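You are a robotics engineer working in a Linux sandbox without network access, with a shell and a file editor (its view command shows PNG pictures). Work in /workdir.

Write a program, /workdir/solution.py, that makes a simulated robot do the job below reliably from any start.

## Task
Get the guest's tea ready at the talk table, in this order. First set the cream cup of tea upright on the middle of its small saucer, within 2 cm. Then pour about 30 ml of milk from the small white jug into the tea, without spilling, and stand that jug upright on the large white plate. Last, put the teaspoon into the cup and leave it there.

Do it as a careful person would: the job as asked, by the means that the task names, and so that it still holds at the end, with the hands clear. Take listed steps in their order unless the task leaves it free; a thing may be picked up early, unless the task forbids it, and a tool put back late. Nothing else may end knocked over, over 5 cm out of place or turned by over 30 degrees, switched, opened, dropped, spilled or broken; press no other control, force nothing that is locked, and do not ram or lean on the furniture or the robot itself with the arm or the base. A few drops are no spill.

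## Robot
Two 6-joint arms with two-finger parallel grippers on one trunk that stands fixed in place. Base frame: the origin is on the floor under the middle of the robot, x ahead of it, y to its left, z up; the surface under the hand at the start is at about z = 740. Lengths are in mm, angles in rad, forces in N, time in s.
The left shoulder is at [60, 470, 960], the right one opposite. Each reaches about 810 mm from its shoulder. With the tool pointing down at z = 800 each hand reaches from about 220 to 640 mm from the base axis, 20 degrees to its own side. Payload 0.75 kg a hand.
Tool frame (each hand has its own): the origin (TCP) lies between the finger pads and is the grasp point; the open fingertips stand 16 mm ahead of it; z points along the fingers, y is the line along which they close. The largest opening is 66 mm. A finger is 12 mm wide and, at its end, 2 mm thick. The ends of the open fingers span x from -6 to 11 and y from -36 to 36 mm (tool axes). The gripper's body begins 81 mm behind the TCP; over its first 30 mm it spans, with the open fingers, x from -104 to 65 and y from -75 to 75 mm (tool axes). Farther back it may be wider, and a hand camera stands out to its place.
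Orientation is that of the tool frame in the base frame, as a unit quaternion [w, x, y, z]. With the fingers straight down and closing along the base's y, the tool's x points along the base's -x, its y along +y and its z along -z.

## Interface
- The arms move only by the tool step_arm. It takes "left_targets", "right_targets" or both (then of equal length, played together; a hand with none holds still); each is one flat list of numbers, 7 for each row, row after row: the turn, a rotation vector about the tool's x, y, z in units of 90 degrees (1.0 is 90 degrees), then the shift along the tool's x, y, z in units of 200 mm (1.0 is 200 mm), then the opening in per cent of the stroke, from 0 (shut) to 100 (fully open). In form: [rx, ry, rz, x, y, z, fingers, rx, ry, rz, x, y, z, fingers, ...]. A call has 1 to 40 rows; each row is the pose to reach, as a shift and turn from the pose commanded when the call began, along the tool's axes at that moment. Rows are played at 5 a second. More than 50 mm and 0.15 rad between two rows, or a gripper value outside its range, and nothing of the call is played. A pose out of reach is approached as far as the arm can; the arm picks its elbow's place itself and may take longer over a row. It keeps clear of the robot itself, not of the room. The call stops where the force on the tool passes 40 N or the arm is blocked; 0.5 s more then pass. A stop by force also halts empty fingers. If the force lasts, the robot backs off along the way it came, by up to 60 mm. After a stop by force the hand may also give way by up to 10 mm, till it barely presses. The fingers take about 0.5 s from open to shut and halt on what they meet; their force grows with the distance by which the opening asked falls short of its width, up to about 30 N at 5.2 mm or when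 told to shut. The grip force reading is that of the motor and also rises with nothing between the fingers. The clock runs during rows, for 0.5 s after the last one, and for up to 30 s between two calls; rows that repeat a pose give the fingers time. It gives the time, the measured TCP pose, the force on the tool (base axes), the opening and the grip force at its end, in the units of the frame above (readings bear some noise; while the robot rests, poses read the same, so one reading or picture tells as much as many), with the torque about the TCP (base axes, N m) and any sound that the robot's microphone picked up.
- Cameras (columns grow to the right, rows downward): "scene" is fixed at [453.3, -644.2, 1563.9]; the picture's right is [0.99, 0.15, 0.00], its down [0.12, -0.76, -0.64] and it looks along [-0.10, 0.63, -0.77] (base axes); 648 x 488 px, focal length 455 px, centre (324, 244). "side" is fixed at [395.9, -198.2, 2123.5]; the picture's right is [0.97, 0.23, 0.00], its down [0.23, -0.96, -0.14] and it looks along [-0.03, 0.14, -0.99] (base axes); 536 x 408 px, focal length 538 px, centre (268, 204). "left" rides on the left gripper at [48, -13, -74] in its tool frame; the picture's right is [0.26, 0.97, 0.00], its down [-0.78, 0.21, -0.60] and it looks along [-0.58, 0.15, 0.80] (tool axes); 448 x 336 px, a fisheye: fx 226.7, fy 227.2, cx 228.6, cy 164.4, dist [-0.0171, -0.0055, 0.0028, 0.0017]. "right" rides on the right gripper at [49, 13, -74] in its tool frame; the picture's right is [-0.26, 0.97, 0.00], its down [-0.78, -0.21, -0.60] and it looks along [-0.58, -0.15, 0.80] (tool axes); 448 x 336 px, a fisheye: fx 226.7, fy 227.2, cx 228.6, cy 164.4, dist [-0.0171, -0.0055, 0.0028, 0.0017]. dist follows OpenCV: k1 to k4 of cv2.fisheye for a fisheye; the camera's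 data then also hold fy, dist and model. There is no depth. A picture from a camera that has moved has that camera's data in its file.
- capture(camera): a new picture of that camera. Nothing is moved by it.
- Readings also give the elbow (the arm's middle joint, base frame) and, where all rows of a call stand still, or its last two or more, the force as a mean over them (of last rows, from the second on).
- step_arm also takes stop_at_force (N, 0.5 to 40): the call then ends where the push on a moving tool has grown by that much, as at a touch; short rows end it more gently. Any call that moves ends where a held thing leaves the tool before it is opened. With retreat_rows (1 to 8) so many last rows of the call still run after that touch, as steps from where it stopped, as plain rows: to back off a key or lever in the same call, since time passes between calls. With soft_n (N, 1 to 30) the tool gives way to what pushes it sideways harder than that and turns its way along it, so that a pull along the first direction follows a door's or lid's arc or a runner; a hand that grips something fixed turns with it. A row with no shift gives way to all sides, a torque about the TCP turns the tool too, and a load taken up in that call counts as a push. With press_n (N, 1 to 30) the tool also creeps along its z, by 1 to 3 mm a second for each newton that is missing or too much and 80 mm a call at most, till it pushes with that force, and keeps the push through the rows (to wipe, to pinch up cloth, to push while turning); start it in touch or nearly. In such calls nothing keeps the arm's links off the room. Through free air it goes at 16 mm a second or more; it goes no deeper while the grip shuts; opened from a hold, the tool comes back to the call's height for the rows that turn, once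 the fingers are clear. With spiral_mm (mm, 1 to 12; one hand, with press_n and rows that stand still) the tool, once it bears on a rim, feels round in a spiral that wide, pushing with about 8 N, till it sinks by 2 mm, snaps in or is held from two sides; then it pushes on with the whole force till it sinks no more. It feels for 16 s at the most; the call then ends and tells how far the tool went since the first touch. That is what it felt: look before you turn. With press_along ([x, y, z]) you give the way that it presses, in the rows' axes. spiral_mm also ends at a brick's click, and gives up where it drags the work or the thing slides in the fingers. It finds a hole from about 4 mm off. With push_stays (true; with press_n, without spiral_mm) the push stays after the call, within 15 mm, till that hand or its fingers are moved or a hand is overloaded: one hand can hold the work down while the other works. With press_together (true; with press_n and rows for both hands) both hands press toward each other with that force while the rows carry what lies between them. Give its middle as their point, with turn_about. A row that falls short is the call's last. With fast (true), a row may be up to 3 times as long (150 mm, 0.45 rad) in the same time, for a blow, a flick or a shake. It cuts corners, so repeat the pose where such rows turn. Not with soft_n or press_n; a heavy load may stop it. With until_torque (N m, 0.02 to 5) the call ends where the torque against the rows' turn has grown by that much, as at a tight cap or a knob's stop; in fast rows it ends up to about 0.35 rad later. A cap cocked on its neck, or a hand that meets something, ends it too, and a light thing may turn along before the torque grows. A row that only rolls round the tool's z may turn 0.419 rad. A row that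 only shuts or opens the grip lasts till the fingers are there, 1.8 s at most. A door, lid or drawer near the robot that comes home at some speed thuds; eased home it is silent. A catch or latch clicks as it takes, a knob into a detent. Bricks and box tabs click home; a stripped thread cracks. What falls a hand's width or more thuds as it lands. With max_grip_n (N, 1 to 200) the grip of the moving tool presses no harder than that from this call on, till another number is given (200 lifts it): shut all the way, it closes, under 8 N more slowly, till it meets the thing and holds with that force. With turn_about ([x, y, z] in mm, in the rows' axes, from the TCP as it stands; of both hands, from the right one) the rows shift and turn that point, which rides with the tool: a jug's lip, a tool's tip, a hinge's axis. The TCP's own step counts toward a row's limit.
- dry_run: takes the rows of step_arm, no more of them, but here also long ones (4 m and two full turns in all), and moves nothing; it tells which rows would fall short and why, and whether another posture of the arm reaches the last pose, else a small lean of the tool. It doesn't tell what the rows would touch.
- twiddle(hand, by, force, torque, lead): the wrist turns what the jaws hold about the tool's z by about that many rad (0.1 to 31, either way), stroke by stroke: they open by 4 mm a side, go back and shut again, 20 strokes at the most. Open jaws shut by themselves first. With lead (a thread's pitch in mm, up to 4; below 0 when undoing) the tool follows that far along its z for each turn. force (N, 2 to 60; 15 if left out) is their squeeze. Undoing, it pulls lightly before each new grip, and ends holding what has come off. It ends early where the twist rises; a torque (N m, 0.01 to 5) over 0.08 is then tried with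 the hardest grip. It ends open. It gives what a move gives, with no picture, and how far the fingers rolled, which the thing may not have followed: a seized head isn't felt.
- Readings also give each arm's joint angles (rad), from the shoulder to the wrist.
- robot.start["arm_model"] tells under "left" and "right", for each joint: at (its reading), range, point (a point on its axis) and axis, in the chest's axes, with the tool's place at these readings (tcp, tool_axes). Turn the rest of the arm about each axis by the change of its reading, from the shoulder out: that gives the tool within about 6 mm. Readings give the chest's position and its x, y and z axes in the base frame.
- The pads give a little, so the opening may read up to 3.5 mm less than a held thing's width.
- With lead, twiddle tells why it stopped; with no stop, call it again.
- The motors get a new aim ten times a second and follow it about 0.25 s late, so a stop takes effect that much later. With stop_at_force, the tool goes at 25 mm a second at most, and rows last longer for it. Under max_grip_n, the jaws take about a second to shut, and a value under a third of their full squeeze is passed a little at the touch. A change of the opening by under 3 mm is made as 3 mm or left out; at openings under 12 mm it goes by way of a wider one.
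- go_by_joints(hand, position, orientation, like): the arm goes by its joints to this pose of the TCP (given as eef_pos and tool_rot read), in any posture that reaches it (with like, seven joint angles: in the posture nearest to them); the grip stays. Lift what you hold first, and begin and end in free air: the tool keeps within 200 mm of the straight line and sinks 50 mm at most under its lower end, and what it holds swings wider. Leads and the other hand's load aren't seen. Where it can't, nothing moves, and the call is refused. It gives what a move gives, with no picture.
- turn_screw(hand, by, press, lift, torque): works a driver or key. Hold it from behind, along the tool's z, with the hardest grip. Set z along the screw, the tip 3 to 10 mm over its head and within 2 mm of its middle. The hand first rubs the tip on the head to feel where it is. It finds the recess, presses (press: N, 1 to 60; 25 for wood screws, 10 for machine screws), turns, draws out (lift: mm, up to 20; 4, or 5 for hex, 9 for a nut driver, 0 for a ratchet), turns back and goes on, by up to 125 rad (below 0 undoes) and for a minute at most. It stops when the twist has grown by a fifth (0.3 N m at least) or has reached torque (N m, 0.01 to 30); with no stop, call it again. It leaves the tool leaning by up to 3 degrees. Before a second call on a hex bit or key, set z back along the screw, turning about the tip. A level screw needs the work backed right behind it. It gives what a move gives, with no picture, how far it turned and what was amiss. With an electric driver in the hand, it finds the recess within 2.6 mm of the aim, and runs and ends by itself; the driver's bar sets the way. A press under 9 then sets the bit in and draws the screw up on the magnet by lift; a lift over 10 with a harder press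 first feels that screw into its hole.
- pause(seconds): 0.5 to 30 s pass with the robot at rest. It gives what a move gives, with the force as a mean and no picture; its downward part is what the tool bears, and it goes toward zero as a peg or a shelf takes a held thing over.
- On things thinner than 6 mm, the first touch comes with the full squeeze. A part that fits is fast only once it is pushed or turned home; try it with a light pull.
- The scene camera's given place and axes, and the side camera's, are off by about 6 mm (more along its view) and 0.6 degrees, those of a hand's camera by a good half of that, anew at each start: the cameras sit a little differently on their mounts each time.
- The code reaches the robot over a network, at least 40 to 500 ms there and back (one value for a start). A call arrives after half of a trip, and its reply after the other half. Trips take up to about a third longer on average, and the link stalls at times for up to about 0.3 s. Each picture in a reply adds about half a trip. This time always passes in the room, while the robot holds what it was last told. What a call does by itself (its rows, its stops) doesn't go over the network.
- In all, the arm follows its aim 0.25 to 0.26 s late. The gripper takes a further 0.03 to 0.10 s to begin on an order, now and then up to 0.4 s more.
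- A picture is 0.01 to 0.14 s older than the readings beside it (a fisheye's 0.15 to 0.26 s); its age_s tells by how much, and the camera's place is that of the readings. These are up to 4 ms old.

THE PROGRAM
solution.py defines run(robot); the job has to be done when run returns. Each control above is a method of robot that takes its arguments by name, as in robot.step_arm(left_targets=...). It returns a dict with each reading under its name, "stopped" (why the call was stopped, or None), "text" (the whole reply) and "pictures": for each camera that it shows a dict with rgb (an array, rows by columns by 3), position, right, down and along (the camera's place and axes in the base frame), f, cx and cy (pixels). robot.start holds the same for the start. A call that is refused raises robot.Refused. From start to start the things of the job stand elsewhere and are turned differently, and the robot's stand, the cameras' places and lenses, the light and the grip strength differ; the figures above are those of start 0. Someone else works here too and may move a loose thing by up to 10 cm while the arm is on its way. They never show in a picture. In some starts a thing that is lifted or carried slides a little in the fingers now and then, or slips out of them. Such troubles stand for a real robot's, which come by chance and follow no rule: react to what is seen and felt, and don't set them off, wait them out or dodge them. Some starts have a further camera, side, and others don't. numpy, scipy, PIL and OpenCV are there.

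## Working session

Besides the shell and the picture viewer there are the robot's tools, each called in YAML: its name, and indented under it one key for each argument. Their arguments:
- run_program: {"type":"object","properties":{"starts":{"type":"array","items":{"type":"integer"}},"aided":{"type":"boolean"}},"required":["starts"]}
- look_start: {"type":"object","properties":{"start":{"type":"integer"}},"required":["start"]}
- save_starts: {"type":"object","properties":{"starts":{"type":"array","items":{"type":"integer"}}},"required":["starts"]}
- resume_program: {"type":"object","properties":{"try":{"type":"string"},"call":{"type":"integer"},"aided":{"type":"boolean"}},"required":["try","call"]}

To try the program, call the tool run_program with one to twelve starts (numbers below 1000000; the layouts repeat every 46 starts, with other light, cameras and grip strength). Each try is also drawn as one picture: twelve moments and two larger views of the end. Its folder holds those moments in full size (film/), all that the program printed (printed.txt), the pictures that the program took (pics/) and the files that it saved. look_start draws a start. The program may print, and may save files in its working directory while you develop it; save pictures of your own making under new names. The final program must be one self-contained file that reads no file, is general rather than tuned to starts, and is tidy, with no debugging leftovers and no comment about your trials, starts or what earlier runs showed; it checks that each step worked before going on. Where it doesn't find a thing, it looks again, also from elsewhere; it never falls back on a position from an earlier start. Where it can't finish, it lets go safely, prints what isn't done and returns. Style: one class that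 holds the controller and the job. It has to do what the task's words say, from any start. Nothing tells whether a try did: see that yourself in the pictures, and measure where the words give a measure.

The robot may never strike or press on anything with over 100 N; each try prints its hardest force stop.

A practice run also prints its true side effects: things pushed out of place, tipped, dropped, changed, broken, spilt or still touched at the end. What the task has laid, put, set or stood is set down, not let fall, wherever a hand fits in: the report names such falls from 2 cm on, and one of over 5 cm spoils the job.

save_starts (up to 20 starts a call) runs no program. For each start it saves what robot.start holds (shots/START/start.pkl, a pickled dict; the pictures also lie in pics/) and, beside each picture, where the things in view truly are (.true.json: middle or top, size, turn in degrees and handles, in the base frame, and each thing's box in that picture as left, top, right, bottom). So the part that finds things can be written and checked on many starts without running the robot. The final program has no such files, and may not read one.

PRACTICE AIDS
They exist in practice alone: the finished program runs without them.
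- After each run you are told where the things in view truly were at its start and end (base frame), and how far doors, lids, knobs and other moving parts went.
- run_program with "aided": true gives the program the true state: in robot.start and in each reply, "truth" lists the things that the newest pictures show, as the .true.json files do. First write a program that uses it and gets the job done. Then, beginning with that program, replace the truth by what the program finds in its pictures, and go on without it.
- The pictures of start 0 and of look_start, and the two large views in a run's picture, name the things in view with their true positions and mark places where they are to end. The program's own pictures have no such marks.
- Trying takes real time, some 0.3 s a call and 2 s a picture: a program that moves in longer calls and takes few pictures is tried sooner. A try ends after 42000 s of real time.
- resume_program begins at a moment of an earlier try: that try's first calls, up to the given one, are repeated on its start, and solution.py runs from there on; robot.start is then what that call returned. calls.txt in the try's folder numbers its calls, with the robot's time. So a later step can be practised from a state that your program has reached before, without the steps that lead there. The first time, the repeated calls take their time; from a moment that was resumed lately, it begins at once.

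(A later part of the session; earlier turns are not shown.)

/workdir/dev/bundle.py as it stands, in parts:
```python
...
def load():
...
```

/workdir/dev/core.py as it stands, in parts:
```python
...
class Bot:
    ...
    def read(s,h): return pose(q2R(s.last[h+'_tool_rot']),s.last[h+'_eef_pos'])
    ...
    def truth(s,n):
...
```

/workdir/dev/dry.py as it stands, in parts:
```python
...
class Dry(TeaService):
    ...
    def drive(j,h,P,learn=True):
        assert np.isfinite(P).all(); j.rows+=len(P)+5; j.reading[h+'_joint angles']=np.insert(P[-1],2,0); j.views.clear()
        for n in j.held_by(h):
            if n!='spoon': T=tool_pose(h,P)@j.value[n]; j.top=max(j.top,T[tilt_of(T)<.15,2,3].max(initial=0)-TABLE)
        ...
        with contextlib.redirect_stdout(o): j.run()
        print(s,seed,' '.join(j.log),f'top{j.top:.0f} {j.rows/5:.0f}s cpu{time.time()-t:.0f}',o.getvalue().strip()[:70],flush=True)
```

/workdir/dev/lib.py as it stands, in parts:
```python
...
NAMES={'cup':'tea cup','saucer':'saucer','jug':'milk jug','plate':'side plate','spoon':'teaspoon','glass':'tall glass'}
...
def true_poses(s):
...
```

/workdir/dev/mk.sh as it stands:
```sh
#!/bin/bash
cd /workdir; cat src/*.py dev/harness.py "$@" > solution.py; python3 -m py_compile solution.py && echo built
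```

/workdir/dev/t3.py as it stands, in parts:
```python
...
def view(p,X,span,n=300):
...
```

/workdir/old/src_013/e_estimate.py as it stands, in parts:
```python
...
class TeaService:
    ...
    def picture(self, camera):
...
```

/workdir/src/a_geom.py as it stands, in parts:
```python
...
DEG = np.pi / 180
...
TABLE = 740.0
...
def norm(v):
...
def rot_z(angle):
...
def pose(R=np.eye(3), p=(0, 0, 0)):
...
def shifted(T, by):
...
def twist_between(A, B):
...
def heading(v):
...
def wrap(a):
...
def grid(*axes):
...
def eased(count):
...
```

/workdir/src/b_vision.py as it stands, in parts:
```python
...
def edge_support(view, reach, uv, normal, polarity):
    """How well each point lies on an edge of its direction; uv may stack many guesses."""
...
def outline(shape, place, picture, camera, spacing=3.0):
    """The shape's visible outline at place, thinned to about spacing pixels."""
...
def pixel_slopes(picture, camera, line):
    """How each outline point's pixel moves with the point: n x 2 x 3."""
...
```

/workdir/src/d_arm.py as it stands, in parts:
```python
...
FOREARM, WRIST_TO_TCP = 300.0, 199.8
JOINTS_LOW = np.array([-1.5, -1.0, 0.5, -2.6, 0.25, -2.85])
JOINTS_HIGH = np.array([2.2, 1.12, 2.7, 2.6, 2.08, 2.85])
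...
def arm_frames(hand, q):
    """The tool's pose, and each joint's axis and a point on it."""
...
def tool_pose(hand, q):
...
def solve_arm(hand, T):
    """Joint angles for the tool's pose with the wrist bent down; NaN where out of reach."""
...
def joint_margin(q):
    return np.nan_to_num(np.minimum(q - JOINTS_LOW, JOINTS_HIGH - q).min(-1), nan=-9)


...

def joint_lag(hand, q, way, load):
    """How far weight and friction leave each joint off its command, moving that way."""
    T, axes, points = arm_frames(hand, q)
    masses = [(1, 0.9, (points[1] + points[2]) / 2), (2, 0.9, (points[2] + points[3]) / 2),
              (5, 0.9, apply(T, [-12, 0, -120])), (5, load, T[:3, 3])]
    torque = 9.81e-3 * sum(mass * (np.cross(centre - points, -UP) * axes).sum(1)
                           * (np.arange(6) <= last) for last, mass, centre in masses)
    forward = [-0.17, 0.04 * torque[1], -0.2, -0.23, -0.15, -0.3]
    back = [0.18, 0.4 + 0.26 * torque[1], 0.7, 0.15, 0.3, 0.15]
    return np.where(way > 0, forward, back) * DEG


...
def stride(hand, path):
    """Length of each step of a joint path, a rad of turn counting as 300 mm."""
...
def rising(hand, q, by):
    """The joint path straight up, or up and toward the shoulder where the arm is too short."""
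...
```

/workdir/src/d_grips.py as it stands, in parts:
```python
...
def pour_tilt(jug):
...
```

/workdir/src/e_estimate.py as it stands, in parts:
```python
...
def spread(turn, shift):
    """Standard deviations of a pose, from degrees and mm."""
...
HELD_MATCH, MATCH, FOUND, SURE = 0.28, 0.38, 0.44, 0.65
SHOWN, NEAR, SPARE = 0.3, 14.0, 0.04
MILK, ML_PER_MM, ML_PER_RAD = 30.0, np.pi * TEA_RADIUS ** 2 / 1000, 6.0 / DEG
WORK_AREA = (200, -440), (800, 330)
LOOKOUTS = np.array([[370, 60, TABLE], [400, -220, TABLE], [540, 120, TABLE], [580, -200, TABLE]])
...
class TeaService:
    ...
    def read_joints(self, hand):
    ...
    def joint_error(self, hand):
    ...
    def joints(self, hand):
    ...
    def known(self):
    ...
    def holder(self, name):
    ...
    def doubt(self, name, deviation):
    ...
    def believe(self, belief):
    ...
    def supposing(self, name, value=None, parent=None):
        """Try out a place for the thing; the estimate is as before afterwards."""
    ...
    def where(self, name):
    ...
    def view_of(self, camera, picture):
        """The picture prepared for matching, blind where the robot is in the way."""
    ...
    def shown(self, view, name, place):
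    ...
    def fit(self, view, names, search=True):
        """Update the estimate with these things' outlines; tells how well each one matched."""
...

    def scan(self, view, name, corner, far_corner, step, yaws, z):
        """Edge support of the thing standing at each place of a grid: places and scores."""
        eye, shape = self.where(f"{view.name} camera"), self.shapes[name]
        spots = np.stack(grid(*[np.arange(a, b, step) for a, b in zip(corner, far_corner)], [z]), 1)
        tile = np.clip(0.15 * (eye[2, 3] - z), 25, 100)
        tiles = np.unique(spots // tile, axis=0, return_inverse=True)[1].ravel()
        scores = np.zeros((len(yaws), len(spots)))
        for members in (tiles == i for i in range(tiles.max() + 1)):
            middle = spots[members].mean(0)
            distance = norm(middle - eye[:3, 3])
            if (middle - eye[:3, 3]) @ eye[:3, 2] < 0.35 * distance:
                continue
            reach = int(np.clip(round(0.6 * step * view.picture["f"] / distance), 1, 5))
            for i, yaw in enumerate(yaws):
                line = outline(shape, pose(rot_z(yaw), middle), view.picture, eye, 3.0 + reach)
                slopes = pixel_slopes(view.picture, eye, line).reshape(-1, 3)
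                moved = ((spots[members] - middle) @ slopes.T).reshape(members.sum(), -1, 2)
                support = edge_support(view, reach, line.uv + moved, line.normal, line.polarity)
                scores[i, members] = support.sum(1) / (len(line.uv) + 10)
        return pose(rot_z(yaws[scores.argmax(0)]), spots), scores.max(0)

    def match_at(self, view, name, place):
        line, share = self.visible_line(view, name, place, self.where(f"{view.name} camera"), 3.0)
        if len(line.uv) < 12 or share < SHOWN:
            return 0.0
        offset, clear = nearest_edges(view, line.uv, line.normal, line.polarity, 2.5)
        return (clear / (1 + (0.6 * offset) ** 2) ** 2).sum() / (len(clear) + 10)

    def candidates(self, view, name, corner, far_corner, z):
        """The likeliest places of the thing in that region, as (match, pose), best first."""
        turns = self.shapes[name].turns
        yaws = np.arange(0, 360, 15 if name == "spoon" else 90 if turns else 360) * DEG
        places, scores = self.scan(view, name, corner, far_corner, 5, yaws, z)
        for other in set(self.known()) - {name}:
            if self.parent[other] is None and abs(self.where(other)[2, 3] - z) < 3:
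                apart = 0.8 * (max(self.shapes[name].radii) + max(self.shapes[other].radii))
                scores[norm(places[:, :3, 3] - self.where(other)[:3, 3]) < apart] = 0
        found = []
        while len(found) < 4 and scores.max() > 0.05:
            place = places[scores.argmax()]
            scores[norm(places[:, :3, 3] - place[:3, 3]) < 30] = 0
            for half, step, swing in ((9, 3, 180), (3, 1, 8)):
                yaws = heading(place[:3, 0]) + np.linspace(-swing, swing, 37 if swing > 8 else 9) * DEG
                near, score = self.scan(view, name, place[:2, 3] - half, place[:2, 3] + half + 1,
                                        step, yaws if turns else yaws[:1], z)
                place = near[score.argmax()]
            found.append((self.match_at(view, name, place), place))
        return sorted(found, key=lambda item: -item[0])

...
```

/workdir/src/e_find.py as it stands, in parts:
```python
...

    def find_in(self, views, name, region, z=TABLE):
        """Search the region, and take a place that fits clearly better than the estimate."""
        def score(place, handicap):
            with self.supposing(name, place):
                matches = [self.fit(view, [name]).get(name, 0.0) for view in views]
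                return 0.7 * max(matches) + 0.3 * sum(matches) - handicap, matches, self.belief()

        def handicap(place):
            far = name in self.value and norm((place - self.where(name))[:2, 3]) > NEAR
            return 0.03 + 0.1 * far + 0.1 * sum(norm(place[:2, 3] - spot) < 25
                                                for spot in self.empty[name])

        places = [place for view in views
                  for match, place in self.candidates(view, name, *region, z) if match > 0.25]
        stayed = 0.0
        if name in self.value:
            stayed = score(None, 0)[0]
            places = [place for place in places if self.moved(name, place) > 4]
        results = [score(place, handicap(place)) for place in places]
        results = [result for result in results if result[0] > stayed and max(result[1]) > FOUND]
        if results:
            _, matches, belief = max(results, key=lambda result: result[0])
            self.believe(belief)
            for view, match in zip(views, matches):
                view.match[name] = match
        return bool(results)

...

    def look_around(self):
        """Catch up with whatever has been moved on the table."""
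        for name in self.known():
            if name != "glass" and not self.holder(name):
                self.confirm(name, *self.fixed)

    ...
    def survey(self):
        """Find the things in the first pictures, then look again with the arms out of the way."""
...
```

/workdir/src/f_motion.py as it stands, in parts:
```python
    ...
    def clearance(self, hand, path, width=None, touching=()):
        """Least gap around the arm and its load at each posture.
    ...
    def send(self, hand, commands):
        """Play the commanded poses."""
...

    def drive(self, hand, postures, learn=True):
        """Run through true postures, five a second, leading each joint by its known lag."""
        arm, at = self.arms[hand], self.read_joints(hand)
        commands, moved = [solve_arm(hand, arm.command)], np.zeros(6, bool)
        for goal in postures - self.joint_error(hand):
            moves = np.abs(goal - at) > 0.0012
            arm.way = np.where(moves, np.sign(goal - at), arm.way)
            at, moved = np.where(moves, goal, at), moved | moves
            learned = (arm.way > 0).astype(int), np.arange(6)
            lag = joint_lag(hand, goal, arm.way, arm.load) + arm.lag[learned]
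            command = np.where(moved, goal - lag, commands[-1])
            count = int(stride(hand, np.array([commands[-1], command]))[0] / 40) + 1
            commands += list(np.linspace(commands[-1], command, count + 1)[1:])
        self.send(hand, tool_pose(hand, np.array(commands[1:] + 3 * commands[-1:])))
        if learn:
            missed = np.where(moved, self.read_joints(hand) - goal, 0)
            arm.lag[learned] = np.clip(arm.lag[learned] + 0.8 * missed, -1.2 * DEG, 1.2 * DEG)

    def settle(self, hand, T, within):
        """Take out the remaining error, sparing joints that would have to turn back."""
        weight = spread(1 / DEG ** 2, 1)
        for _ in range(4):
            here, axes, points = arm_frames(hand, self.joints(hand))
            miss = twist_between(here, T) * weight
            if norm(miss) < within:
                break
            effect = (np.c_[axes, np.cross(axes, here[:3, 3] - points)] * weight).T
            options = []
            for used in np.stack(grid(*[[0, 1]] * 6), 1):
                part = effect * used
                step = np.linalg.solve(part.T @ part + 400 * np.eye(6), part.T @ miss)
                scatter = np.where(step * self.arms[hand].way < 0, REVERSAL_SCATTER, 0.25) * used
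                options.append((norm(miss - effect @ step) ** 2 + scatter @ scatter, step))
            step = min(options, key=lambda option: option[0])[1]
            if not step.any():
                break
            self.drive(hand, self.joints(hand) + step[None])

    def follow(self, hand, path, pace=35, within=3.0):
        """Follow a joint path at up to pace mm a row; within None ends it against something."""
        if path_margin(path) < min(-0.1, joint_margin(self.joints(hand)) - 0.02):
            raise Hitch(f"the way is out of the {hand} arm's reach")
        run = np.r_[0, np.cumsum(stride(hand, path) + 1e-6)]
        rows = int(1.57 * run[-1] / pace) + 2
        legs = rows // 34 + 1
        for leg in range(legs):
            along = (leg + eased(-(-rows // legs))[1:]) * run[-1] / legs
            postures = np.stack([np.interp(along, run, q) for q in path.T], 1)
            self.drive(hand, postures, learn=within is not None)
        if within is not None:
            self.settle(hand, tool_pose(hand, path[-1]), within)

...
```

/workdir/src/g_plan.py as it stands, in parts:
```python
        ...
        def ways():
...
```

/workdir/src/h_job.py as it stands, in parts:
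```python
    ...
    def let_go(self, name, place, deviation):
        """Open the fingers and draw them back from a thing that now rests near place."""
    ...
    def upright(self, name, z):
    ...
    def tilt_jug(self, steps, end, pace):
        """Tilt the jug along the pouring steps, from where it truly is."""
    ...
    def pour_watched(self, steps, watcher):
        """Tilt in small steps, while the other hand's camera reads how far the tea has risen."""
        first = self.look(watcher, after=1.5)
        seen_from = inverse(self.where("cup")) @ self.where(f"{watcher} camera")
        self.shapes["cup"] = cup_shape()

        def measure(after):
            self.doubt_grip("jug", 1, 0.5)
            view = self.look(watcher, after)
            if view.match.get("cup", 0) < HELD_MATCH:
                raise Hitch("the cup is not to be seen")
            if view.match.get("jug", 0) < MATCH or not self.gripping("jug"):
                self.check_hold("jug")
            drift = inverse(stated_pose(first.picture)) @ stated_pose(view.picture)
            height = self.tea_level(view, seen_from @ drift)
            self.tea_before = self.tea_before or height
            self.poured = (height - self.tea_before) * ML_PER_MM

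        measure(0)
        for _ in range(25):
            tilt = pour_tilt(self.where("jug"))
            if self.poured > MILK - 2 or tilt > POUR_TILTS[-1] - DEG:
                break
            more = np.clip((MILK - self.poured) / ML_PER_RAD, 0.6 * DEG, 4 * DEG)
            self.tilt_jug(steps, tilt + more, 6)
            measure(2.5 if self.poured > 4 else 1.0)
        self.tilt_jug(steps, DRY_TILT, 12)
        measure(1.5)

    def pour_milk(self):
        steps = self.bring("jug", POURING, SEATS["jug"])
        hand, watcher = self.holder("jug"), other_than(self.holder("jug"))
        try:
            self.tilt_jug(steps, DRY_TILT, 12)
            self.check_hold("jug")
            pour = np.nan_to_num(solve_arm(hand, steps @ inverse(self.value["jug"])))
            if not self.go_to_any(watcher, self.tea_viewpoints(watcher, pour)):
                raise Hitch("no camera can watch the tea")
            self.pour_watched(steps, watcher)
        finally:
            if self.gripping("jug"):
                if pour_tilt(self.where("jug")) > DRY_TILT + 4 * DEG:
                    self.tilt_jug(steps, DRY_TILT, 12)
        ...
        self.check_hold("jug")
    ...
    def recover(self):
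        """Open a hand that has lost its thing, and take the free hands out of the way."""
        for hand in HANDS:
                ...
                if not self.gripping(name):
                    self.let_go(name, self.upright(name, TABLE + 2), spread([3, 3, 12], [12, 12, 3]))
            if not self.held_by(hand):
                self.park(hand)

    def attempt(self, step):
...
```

View /workdir/dev/v.png

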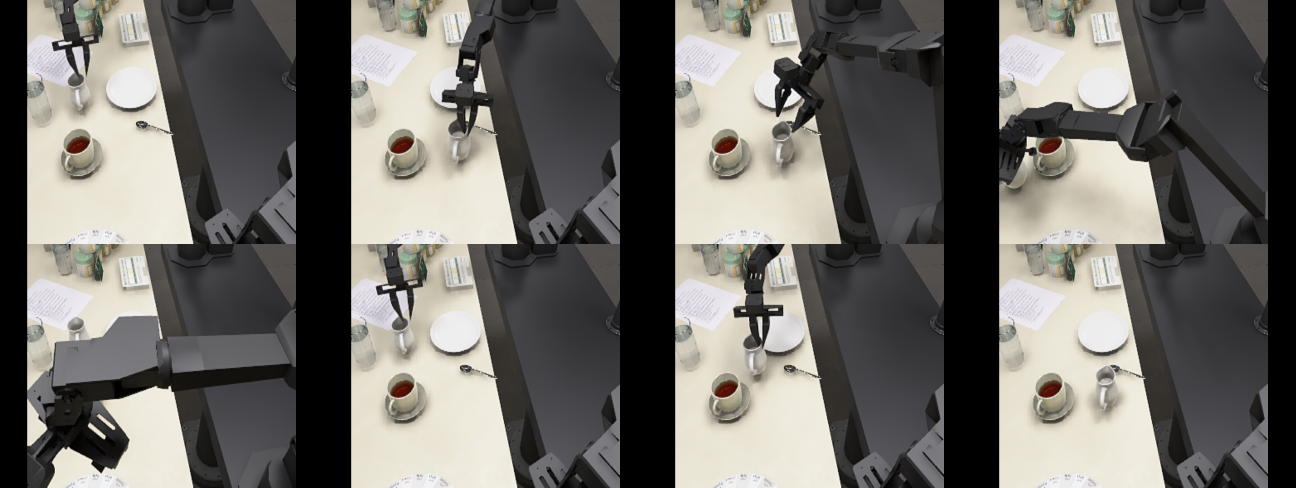

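```bash
cd /workdir
cat > dev/ed.py <<'EOF'
def sub(f,a,b):
    f='/workdir/src/'+f; s=open(f).read(); assert s.count(a)==1,(f,a,s.count(a)); open(f,'w').write(s.replace(a,b))
def between(f,a,b,new):
    f='/workdir/src/'+f; s=open(f).read(); assert s.count(a)==1,(f,a,s.count(a)); i=s.index(a); j=s.index(b,i+1) if b else len(s); open(f,'w').write(s[:i]+new+s[j:])
EOF
cd dev && python3 - <<'EOF'
from ed import *
sub('d_arm.py','JOINTS_LOW = np.array([-1.5, -1.0, 0.5,','JOINTS_LOW = np.array([-1.5, -1.0, 0.6,')
sub('d_arm.py','''    return np.nan_to_num(np.minimum(q - JOINTS_LOW, JOINTS_HIGH - q).min(-1), nan=-9)''','''    room = np.minimum(q - JOINTS_LOW, JOINTS_HIGH - q) * [1, 1, 0.6, 1, 1, 1]
    return np.nan_to_num(room.min(-1), nan=-9)''')
sub('d_arm.py','''def joint_lag(hand, q, way, load):
    """How far weight and friction leave each joint off its command, moving that way."""''','''def joint_lags(hand, q, load):
    """How far weight and friction leave each joint off its command, turning back and forward."""''')
sub('d_arm.py','''    return np.where(way > 0, forward, back) * DEG
''','''    return np.array([back, forward]) * DEG


def stretched(q, load):
    """Whether friction would read as a collision if shoulder and elbow turned opposite ways."""
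    return q[..., 2] < 0.97 + 0.4 * load


def resampled(path, run, along):
    return np.stack([np.interp(along, run, q) for q in path.T], 1)


def stairs(hand, path, load):
    """The path in legs; a stretched arm rises by one of shoulder and elbow, then sinks by the other."""
    step, far = np.diff(path, axis=0), stretched(path, load)
    opposed = (step[:, 1] * step[:, 2] < 0) & (far[:-1] | far[1:])
    legs, done = [], 0
    for first, last in np.flatnonzero(np.diff(np.r_[0, opposed, 0])).reshape(-1, 2):
        rise = (np.abs(path[last] - path[first])[1:3] * [2 * FOREARM, FOREARM]).min()
        if rise > 3:
            q = resampled(path, range(len(path)), np.linspace(first, last, 2 * int(rise / 25) + 3))
            tops = q[1::2].copy()
            tops[:, 1:3] = np.minimum(q[:-1:2], q[2::2])[:, 1:3]
            T, _, points = arm_frames(hand, q[1::2])
            q[1::2] = solve_arm(hand, shifted(T, (arm_frames(hand, tops)[2] - points)[:, -1]))
            legs += [path[done:first + 1], *np.stack([q[:-1], q[1:]], 1)]
            done = last
    return [leg for leg in [*legs, path[done:]] if len(leg) > 1]
''')
between('f_motion.py','    def drive(','    def settle(','''    def drive(self, hand, postures, learn=True):
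        """Run through true postures, five a second, leading each joint by its known lag."""
        arm, at = self.arms[hand], self.read_joints(hand)
        commands, moved = [solve_arm(hand, arm.command)], np.zeros(6, bool)
        for goal in postures - self.joint_error(hand):
            step = goal - at
            moves = np.abs(step) > 0.0012
            arm.way = np.where(moves, np.sign(step), arm.way)
            at, moved = np.where(moves, goal, at), moved | moves
            if stretched(goal, arm.load) and arm.way[1] * arm.way[2] < 0:
                idle = 1 if 2 * abs(step[1]) < abs(step[2]) else 2
                arm.way[idle], moved[idle] = -0.5 * np.sign(arm.way[idle]), True
            shares = np.array([1 - arm.way, 1 + arm.way]) / 2
            lag = (shares * (joint_lags(hand, goal, arm.load) + arm.lag)).sum(0)
            command = np.where(moved, goal - lag, commands[-1])
            count = int(stride(hand, np.array([commands[-1], command]))[0] / 40) + 1
            commands += list(np.linspace(commands[-1], command, count + 1)[1:])
        self.send(hand, tool_pose(hand, np.array(commands[1:] + 3 * commands[-1:])))
        if learn:
            missed = (shares == 1) * moved * (self.read_joints(hand) - goal)
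            arm.lag = np.clip(arm.lag + 0.8 * missed, -1.2 * DEG, 1.2 * DEG)

''')
sub('f_motion.py','''            self.drive(hand, self.joints(hand) + step[None])
''','''            for leg in stairs(hand, self.joints(hand) + [0 * step, step], self.arms[hand].load):
                self.drive(hand, leg[1:])
''')
between('f_motion.py','        run = np.r_[0, np.cumsum(stride(hand, path) + 1e-6)]','        if within is not None:','''        for leg in stairs(hand, path, self.arms[hand].load):
            run = np.r_[0, np.cumsum(stride(hand, leg) + 1e-6)]
            rows = int(1.57 * run[-1] / pace) + 2
            calls = rows // 34 + 1
            for call in range(calls):
                along = (call + eased(-(-rows // calls))[1:]) * run[-1] / calls
                self.drive(hand, resampled(leg, run, along), learn=within is not None)
''')
# scan: common normaliser over the turns, whole table returned
between('e_estimate.py','    def scan(','    def match_at(','''    def scan(self, view, name, corner, far_corner, step, yaws, z):
        """The spots of a grid, and the edge support of the thing at each yaw and spot."""
        eye, shape = self.where(f"{view.name} camera"), self.shapes[name]
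        spots = np.stack(grid(*[np.arange(a, b, step) for a, b in zip(corner, far_corner)], [z]), 1)
        tile = np.clip(0.15 * (eye[2, 3] - z), 25, 100)
        tiles = np.unique(spots // tile, axis=0, return_inverse=True)[1].ravel()
        scores = np.zeros((len(yaws), len(spots)))
        for members in (tiles == i for i in range(tiles.max() + 1)):
            middle = spots[members].mean(0)
            distance = norm(middle - eye[:3, 3])
            if (middle - eye[:3, 3]) @ eye[:3, 2] < 0.35 * distance:
                continue
            reach = int(np.clip(round(0.6 * step * view.picture["f"] / distance), 1, 5))
            lines = [outline(shape, pose(rot_z(yaw), middle), view.picture, eye, 3.0 + reach)
                     for yaw in yaws]
            size = np.mean([len(line.uv) for line in lines]) + 10
            for i, line in enumerate(lines):
                slopes = pixel_slopes(view.picture, eye, line).reshape(-1, 3)
                moved = ((spots[members] - middle) @ slopes.T).reshape(members.sum(), -1, 2)
                support = edge_support(view, reach, line.uv + moved, line.normal, line.polarity)
                scores[i, members] = support.sum(1) / size
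        return spots, scores

''')
between('e_estimate.py','        places, scores = self.scan(view, name, corner','        return sorted(found','''        spots, scores = self.scan(view, name, corner, far_corner, 5, yaws, z)
        for other in set(self.known()) - {name}:
            if self.parent[other] is None and abs(self.where(other)[2, 3] - z) < 3:
                apart = 0.8 * (max(self.shapes[name].radii) + max(self.shapes[other].radii))
                scores[:, norm(spots - self.where(other)[:3, 3]) < apart] = 0
        found = []
        while len(found) < 4 and scores.max() > 0.05:
            yaw, spot = yaws[scores.max(1).argmax()], spots[scores.max(0).argmax()]
            scores[:, norm(spots - spot) < 30] = 0
            for half, step, swings in ((9, 3, np.arange(0, 360, 10)), (3, 1, np.arange(-8, 9, 2))):
                tried = yaw + (swings if turns else swings[:1]) * DEG
                near, score = self.scan(view, name, spot[:2] - half, spot[:2] + half + 1, step, tried, z)
                yaw, spot = tried[score.max(1).argmax()], near[score.max(0).argmax()]
            place = pose(rot_z(yaw), spot)
            found.append((self.match_at(view, name, place), place))
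''')
EOF
cat > y1.py <<'EOF'
from lib import *
# handle evidence on logged views: gain of the true yaw over the best other yaw, and of the best yaw over the true one
def table(j,v,n):
    T=j.where(n); return T
for run in sorted(glob.glob('/workdir/runs/01[34]*')):
    L=pickle.load(open(run+'/log.pkl','rb')); j=TeaService(Record(start=L[0]['r'])); truth={}; out=[]
    for i,e in enumerate(L):
        for t in e['r'].get('truth') or []: truth[t['name']]=t
        if 'left_joint angles' in e['r']: j.reading=e['r']
        if 'belief' in e and e['tag'] in('confirm','survey','pick','set_down') and len(e['belief'][2])==len(j.cov):
            j.believe(e['belief']); cam=e['args']['camera']; v=j.view_of(cam,e['r']['pictures'][cam]); m=j.fit(v,j.known())
            for n in('cup','jug'):
                T=j.where(n)
                if j.holder(n) or j.shown(v,n,T)<SHOWN or m.get(n,0)<MATCH: continue
                yaws=np.radians(truth[NAMES[n]]['yaw'])+np.arange(120)*3*DEG
                sc=j.scan(v,n,T[:2,3],T[:2,3]+1,2,yaws,T[2,3])[1][:,0]; near=np.abs(wrap(yaws-yaws[0]))<10*DEG
                out.append(f"{i}{cam[:2]}{n[0]} {1000*(sc[near].max()-np.median(sc)):.0f}/{1000*(sc[~near].max()-np.median(sc)):.0f}")
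    print(run[-11:],' | '.join(out))
EOF
export OMP_NUM_THREADS=1; timeout 500 python3 y1.py
```

```text
/013_start0 4scc 58/33 | 4scj 118/67 | 6lec 0/21 | 8rij 128/60 | 10scc 57/30 | 10scj 117/69 | 12scc 59/30 | 12scj 117/69 | 15lec 10/9 | 15lej 72/44 | 23lec -0/8 | 23lej 80/23 | 26lec 0/12 | 26lej 60/63 | 38scj 116/60 | 50lec 9/5 | 53scc 39/18 | 53scj 114/60 | 56ric 9/18 | 56rij 142/63 | 60ric 13/17 | 60rij 89/26 | 63rij 76/18 | 106scc 37/18 | 124ric 76/55 | 124rij 143/72 | 127scc 39/25 | 127scj 123/69
/013_start3 4scc 23/13 | 4scj 136/64 | 6lec 2/13 | 8rij 41/26 | 10scc 23/14 | 10scj 130/58 | 12scc 25/13 | 12scj 133/61 | 15lec 46/7 | 23lec 45/6 | 27lec 52/8 | 42scj 129/63 | 49scj 129/64 | 56scj 132/65 | 67lec 23/8 | 67lej 66/45 | 71scc 43/12 | 71scj 130/66 | 74rij 108/42 | 79rij 69/26 | 86rij 74/40 | 148scc 36/10 | 153ric 12/24 | 165rij 83/38 | 168scc 33/13 | 168scj 128/60 | 172ric 11/24 | 180ric -0/26 | 183ric 2/29
014_start12 4scc 28/8 | 4scj 126/70 | 7lec 1/7 | 13lec 0/8 | 16lec 1/6 | 23scj 128/64 | 25sij 130/61 | 33scj 46/45 | 35sij 134/60 | 52lec 17/5 | 56scc 51/20 | 56scj 128/67 | 60ric 7/17 | 60rij 96/36 | 68ric 13/22 | 68rij 42/24 | 75ric 7/28 | 75rij 32/32 | 84scc 51/19 | 101ric 17/16 | 101rij 62/31 | 105scc 51/18 | 105scj 137/64 | 109lec 12/24 | 109lej 74/50 | 117lec 22/17 | 117lej 108/47 | 127scc 49/21 | 137sic 34/14 | 179sic 32/15 | 185scc 48/18 | 197lej 75/44 | 201scc 48/20 | 201scj 185/79 | 205lec 4/29 | 223scc 46/22 | 223scj 185/73 | 231scj 180/74 | 233sic -1/18 | 233sij 108/56
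/014_start4 4scc 38/20 | 4scj 115/52 | 9lec 22/4 | 11scc 38/23 | 11scj 109/53 | 15scc 37/25 | 15scj 110/54 | 20lec 14/5 | 28lec 1/6 | 31lec -0/7 | 37scj 111/54 | 43scj 111/55 | 54lec 24/6 | 54lej 109/47 | 58scc 50/19 | 58scj 112/56 | 63ric 84/64 | 63rij 167/73 | 67ric -0/23 | 67rij 117/45 | 72ric -3/21 | 72rij 71/31 | 79scc 53/24 | 81sic 43/35 | 88scc 49/23 | 102scc 50/27 | 107scc 45/22 | 114lec 35/16 | 122lec 40/19 | 127scc 54/21 | 132scc 52/21 | 134sic 2/15 | 137scc 53/24 | 139sic 6/19 | 159ric 50/22 | 159rij 141/71
```

```bash
cd /workdir/dev && python3 - <<'EOF'
from ed import *
between('e_find.py','    def find_in(','    def look_around(','''    def aim_handle(self, views, name):
        """Turn the cup or jug to where the views show its handle, if that is clearly elsewhere."""
        place, turns = self.where(name), np.arange(-180, 180, 3) * DEG
        spot, yaws = place[:2, 3], heading(place[:3, 0]) + turns
        proof = sum(self.scan(view, name, spot, spot + 1, 2, yaws, place[2, 3])[1][:, 0]
                    for view in views)
        if proof.max() > proof[np.abs(turns) < 10 * DEG].max() + 0.035 / len(views) ** 2:
            self.value[name] = place @ pose(rot_z(turns[proof.argmax()]))
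            self.doubt(name, spread([0, 0, 5], 0))

    def find_in(self, views, name, region, z=TABLE):
        """Search the region, and take a place that fits clearly better than the estimate."""
        def score(place, handicap):
            with self.supposing(name, place):
                matches = [self.fit(view, [name]).get(name, 0.0) for view in views]
                return 0.7 * max(matches) + 0.3 * sum(matches) - handicap, matches, self.belief()

        def trial(place):
            handicap = 0.03 + 0.1 * sum(norm(place[:2, 3] - spot) < 25 for spot in self.empty[name])
            if before is not None and norm((place - before)[:2, 3]) > NEAR:
                handicap += 0.1
            elif before is not None and name in HANDLED:
                place = pose(before[:3, :3], place[:3, 3])
            return score(place, handicap)

        before = self.value.get(name)
        stayed = 0.0 if before is None else score(None, 0)[0]
        results = [trial(place) for view in views
                   for match, place in self.candidates(view, name, *region, z)
                   if match > 0.25 and (before is None or self.moved(name, place) > 4)]
        results = [result for result in results if result[0] > stayed and max(result[1]) > FOUND]
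        if results:
            _, matches, belief = max(results, key=lambda result: result[0])
            self.believe(belief)
            for view, match in zip(views, matches):
                view.match[name] = match
        if name in HANDLED and name in self.value and len(views) > 1:
            self.aim_handle(views, name)
        return bool(results)

    def confirm(self, name, *cameras):
        """Whether a camera shows the thing in its place. A new place takes a second camera."""
        for camera in cameras:
            view, place = self.look(camera), self.where(name)
            if self.shown(view, name, place) > SHOWN:
                if view.match.get(name, 0) < SURE:
                    self.find_in([view], name, (place[:2, 3] - 125, place[:2, 3] + 125), place[2, 3])
                if view.match.get(name, 0) > MATCH:
                    if name in HANDLED:
                        self.aim_handle([view], name)
                    if self.moved(name, place) < NEAR:
                        return True
        return False

''')
sub('e_estimate.py','''MILK, ML_PER_MM, ML_PER_RAD = 30.0, np.pi * TEA_RADIUS ** 2 / 1000, 6.0 / DEG
''','''HANDLED = "cup", "jug"
MILK, ML_PER_MM, ML_PER_RAD, RIPPLE_ML = 30.0, 4.6, 4.5 / DEG, 5.0
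''')
between('h_job.py','        measure(0)\n','    def pour_milk(','''        measure(0)
        deepest = DRY_TILT
        for _ in range(3):
            while self.poured < MILK - 1.5 and deepest < POUR_TILTS[-1] - DEG:
                aim = deepest + np.clip((MILK - self.poured) / ML_PER_RAD, 0.8 * DEG, 4 * DEG)
                self.tilt_jug(steps, aim, 6)
                measure(2.5 if self.poured > 3 else 1.0)
                self.poured -= min(RIPPLE_ML, 0.25 * self.poured)
                deepest = max(deepest + 0.4 * DEG, pour_tilt(self.where("jug")))
            self.tilt_jug(steps, DRY_TILT, 12)
            measure(2.5)
            if self.poured > MILK - 4.5:
                break

''')
sub('h_job.py','''        """Tilt in small steps, while the other hand's camera reads how far the tea has risen."""''','''        """Tilt in small steps, while the other hand's camera reads how far the tea has risen.

        Stirred-up tea reads high, so the last word has a reading at rest.
        """''')
sub('h_job.py','''        """Open a hand that has lost its thing, and take the free hands out of the way."""''','''        """Open a hand that has lost its thing, lift one that has not, and park the free hands."""''')
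sub('h_job.py','''                    self.let_go(name, self.upright(name, TABLE + 2), spread([3, 3, 12], [12, 12, 3]))
''','''                    self.let_go(name, self.upright(name, TABLE + 2), spread([3, 3, 12], [12, 12, 3]))
                elif self.clearance(hand, self.joints(hand)[None])[0] < 15:
                    self.follow(hand, rising(hand, self.joints(hand), 20), pace=6, within=10)
''')
EOF
cat > sv.py <<'EOF'
from lib import *
# offline survey on the saved starts
class S(TeaService):
    def park(j,h): pass
    def look(j,c,after=0):
        if c not in j.views: v=j.views[c]=j.view_of(c,j.robot.start['pictures'][c]); v.match=j.fit(v,j.known())
        return j.views[c]
    def seek(j,n,*a): pass
for s in eval(sys.argv[1]):
    r=pickle.load(open(f'/workdir/shots/{s}/start.pkl','rb')); j=S(Record(start=r)); t=time.time(); j.survey(); TP=true_poses(s); o=''
    for n in j.shapes:
        if n not in j.value: o+=f' {n}:NONE'
        elif n in TP:
            d=twist_between(TP[n],j.where(n)); y=d[2]/DEG*j.shapes[n].turns
            if norm(d[3:5])>12 or abs(y)>10: o+=f' {n}:{norm(d[3:5]):.0f}mm/{y:.0f}deg'
    print(f'{s}{o}({time.time()-t:.0f}s)',end=' ',flush=True)
EOF
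export OMP_NUM_THREADS=1; (timeout 570 python3 sv.py "range(0,18)" > d1.txt 2>&1 &  timeout 570 python3 sv.py "range(18,36)" > d2.txt 2>&1; wait); cat d1.txt d2.txt
```

```text
0 spoon:17mm/0deg(23s) 1(20s) 2(22s) 3(22s) 4(20s) 5(22s) 6(19s) 7(22s) 8(16s) 9(20s) 10(22s) 11(21s) 12(20s) 13(25s) 14(21s) 15(21s) 16(22s) 17(21s) 18(22s) 19(21s) 20(22s) 21(22s) 22(20s) 23(22s) 24(22s) 25(23s) 26(22s) 27(22s) 28(22s) 29(22s) 30(24s) 31(22s) 32(23s) 33(22s) 34(21s) 35(23s) 
```

```bash
cd /workdir/dev && export OMP_NUM_THREADS=1; sed -i "s/j.rows+=len(P)+5;/j.rows+=len(P)+5; j.calls=getattr(j,'calls',0)+1; j.minq=min(getattr(j,'minq',9),P[:,2].min());/; s/f'top{j.top:.0f} {j.rows\/5:.0f}s/f'top{j.top:.0f} q{j.minq:.2f} n{j.calls} {j.rows\/5:.0f}s/" dry.py; (timeout 560 python3 dry.py "range(0,18)" > d1.txt 2>&1 &  timeout 560 python3 dry.py "range(18,36)" > d2.txt 2>&1; wait); cat d1.txt d2.txt | cut -c1-170; ./mk.sh
```

```text
0 0 cup:l60 jug:r80 watch250/43 m0.06 side-80 spoon:r90 top47 q0.86 n89 302s cpu5 
1 0 cup:l60 jug:r70 watch300/27 m0.11 side-70 spoon:r90 top53 q0.85 n105 350s cpu2 
2 0 cup:l70 jug:r80 watch300/27 m0.21 side-70 spoon:l90 top53 q0.66 n95 314s cpu3 
3 0 cup:l60 jug:r80 watch205/43 m0.26 side-90 spoon:r80 top42 q0.65 n71 290s cpu1 
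4 0 cup:l50 jug:r70 watch300/27 m0.22 side-70 spoon:l90 top63 q0.56 n103 347s cpu2 
5 0 cup:l50 jug:r70 watch300/27 m0.20 side-70 spoon:r90 top68 q0.58 n101 331s cpu2 
6 0 cup:r60 jug:r70 watch250/35 m0.17 side-150 spoon:r90 top59 q0.86 n72 265s cpu1 
7 0 cup:l70 cup:r50 jug:r70 jug:r70 watch300/27 m0.11 side-65 spoon:r90 top94 q0.61 n168 520s cpu5 
8 0 cup:l50 jug:r90 HITCH(no camera can watch the tea) HITCH(no camera can watch the tea) HITCH(no camera can watch the tea) HITCH(no camera can watch the tea) HITCH(no c
9 0 cup:l60 jug:r70 jug:r70 watch300/27 m0.12 side-70 spoon:l70 top52 q0.73 n108 398s cpu4 
10 0 cup:l50 jug:r80 jug:l70 watch205/43 m0.08 side125 jug:r50 spoon:r90 top58 q0.64 n145 473s cpu4 
11 0 cup:l70 jug:r50 jug:r70 watch170/43 m0.26 side-120 spoon:l80 top48 q0.60 n122 375s cpu4 
12 0 cup:l70 jug:r60 jug:l50 watch205/43 m0.14 side135 spoon:l90 top57 q0.63 n97 368s cpu3 
13 0 cup:l60 jug:r60 watch170/43 m0.10 side-105 spoon:l80 top42 q0.81 n92 307s cpu2 
14 0 cup:r60 jug:r70 watch205/35 m0.32 side-140 spoon:r90 top36 q0.53 n64 237s cpu2 
15 0 cup:l50 jug:r60 jug:l70 watch170/43 m0.12 side120 jug:r70 spoon:l80 top116 q0.56 n164 535s cpu5 
16 0 cup:l60 jug:r70 watch250/27 m0.13 side-70 spoon:l80 top55 q0.80 n87 303s cpu2 
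17 0 cup:l50 jug:r80 watch205/43 m0.31 side-90 spoon:r80 top57 q0.67 n64 254s cpu2 
18 0 cup:l60 jug:r70 watch170/43 m0.32 side-120 spoon:r90 top42 q1.01 n49 233s cpu2 
19 0 cup:l80 jug:r70 jug:l50 watch170/35 m0.32 side165 spoon:l80 top72 q0.69 n100 350s cpu4 
20 0 cup:l60 jug:r70 watch300/27 m0.16 side-70 spoon:l90 top42 q0.99 n68 268s cpu3 
21 0 cup:l60 jug:r70 watch170/43 m0.27 side-135 spoon:r80 top53 q0.73 n77 259s cpu1 
22 0 cup:l60 jug:r60 jug:l70 watch170/43 m0.16 side125 jug:r50 spoon:l90 top53 q0.55 n150 486s cpu5 
23 0 cup:l70 jug:r70 watch170/43 m0.35 side-100 spoon:l80 top42 q0.81 n59 266s cpu1 
24 0 cup:l80 jug:r60 jug:l50 watch250/27 m0.35 side160 jug:r60 spoon:l90 top45 q0.70 n104 410s cpu4 
25 0 cup:l70 jug:r80 watch205/43 m0.37 side-95 spoon:r80 top42 q0.97 n48 226s cpu1 
26 0 cup:l60 jug:r60 watch170/43 m0.09 side-105 spoon:l80 top50 q0.75 n87 317s cpu1 
27 0 cup:l70 jug:r70 watch170/43 m0.09 side-120 spoon:l90 top42 q0.75 n82 290s cpu2 
28 0 cup:l60 jug:r80 watch205/43 m0.33 side-90 spoon:r76 top45 q0.63 n75 281s cpu2 
29 0 cup:l60 jug:r70 watch170/43 m0.35 side-120 spoon:r90 top47 q1.02 n53 246s cpu1 
30 0 cup:r60 jug:r80 watch205/43 m0.37 side-95 spoon:r90 top42 q1.03 n51 238s cpu2 
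31 0 cup:l60 jug:r50 jug:r50 watch170/43 m0.11 side-115 spoon:r80 top42 q0.80 n93 356s cpu4 
32 0 cup:l60 jug:r80 watch205/43 m0.04 side-125 spoon:r80 top55 q0.62 n82 288s cpu2 
33 0 cup:l60 jug:r70 watch205/43 m0.31 side-95 spoon:l90 top42 q0.93 n52 239s cpu1 
34 0 cup:l60 jug:r70 watch205/43 m0.09 side-90 spoon:l80 top53 q0.52 n100 331s cpu2 
35 0 cup:l60 jug:r80 watch300/27 m0.11 side-70 spoon:l90 top58 q0.52 n127 376s cpu6 
built
```

```bash
cd /workdir; wc -l src/*.py dev/*.py; ls runs | tail -5
```

```text
   121 src/a_geom.py
   180 src/b_vision.py
   102 src/c_shapes.py
   187 src/d_arm.py
   101 src/d_grips.py
   325 src/e_estimate.py
   115 src/e_find.py
   168 src/f_motion.py
   131 src/g_plan.py
   248 src/h_job.py
   106 dev/bundle.py
    64 dev/bundle2.py
    15 dev/c2.py
    96 dev/core.py
    12 dev/crop.py
    41 dev/dry.py
    18 dev/e1.py
    24 dev/e2.py
    13 dev/e3.py
     4 dev/ed.py
     6 dev/f1.py
    29 dev/f2.py
    28 dev/f3.py
     5 dev/f4.py
    16 dev/f5.py
    12 dev/f6.py
    60 dev/harness.py
    16 dev/lib.py
    11 dev/mont.py
    12 dev/moves.py
    30 dev/shapes_dev.py
     8 dev/sheet.py
    15 dev/show.py
     9 dev/showlog.py
    16 dev/sv.py
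    16 dev/t1.py
    13 dev/t10.py
    24 dev/t2.py
    14 dev/t3.py
     7 dev/t4.py
    29 dev/t5.py
    24 dev/t6.py
    28 dev/t7.py
    42 dev/t8.py
    15 dev/t9.py
    13 dev/tab.py
    15 dev/u1.py
     9 dev/u10.py
    10 dev/u11.py
     8 dev/u12.py
    11 dev/u2.py
     9 dev/u2b.py
    11 dev/u3.py
    44 dev/u4.py
    17 dev/u5.py
    18 dev/u6.py
    17 dev/u7.py
    22 dev/u8.py
    20 dev/u9.py
    83 dev/vis.py
    24 dev/w1.py
    17 dev/w2.py
    23 dev/w3.py
    18 dev/w4.py
    18 dev/w5.py
    15 dev/w6.py
    21 dev/w7.py
    17 dev/w8.py
    15 dev/x1.py
    26 dev/x2.py
    17 dev/x3.py
    29 dev/x4.py
    22 dev/x5.py
    10 dev/x6.py
    18 dev/y1.py
  3153 total
013_start3
014_start12
014_start4
015_start12
016_start12
```

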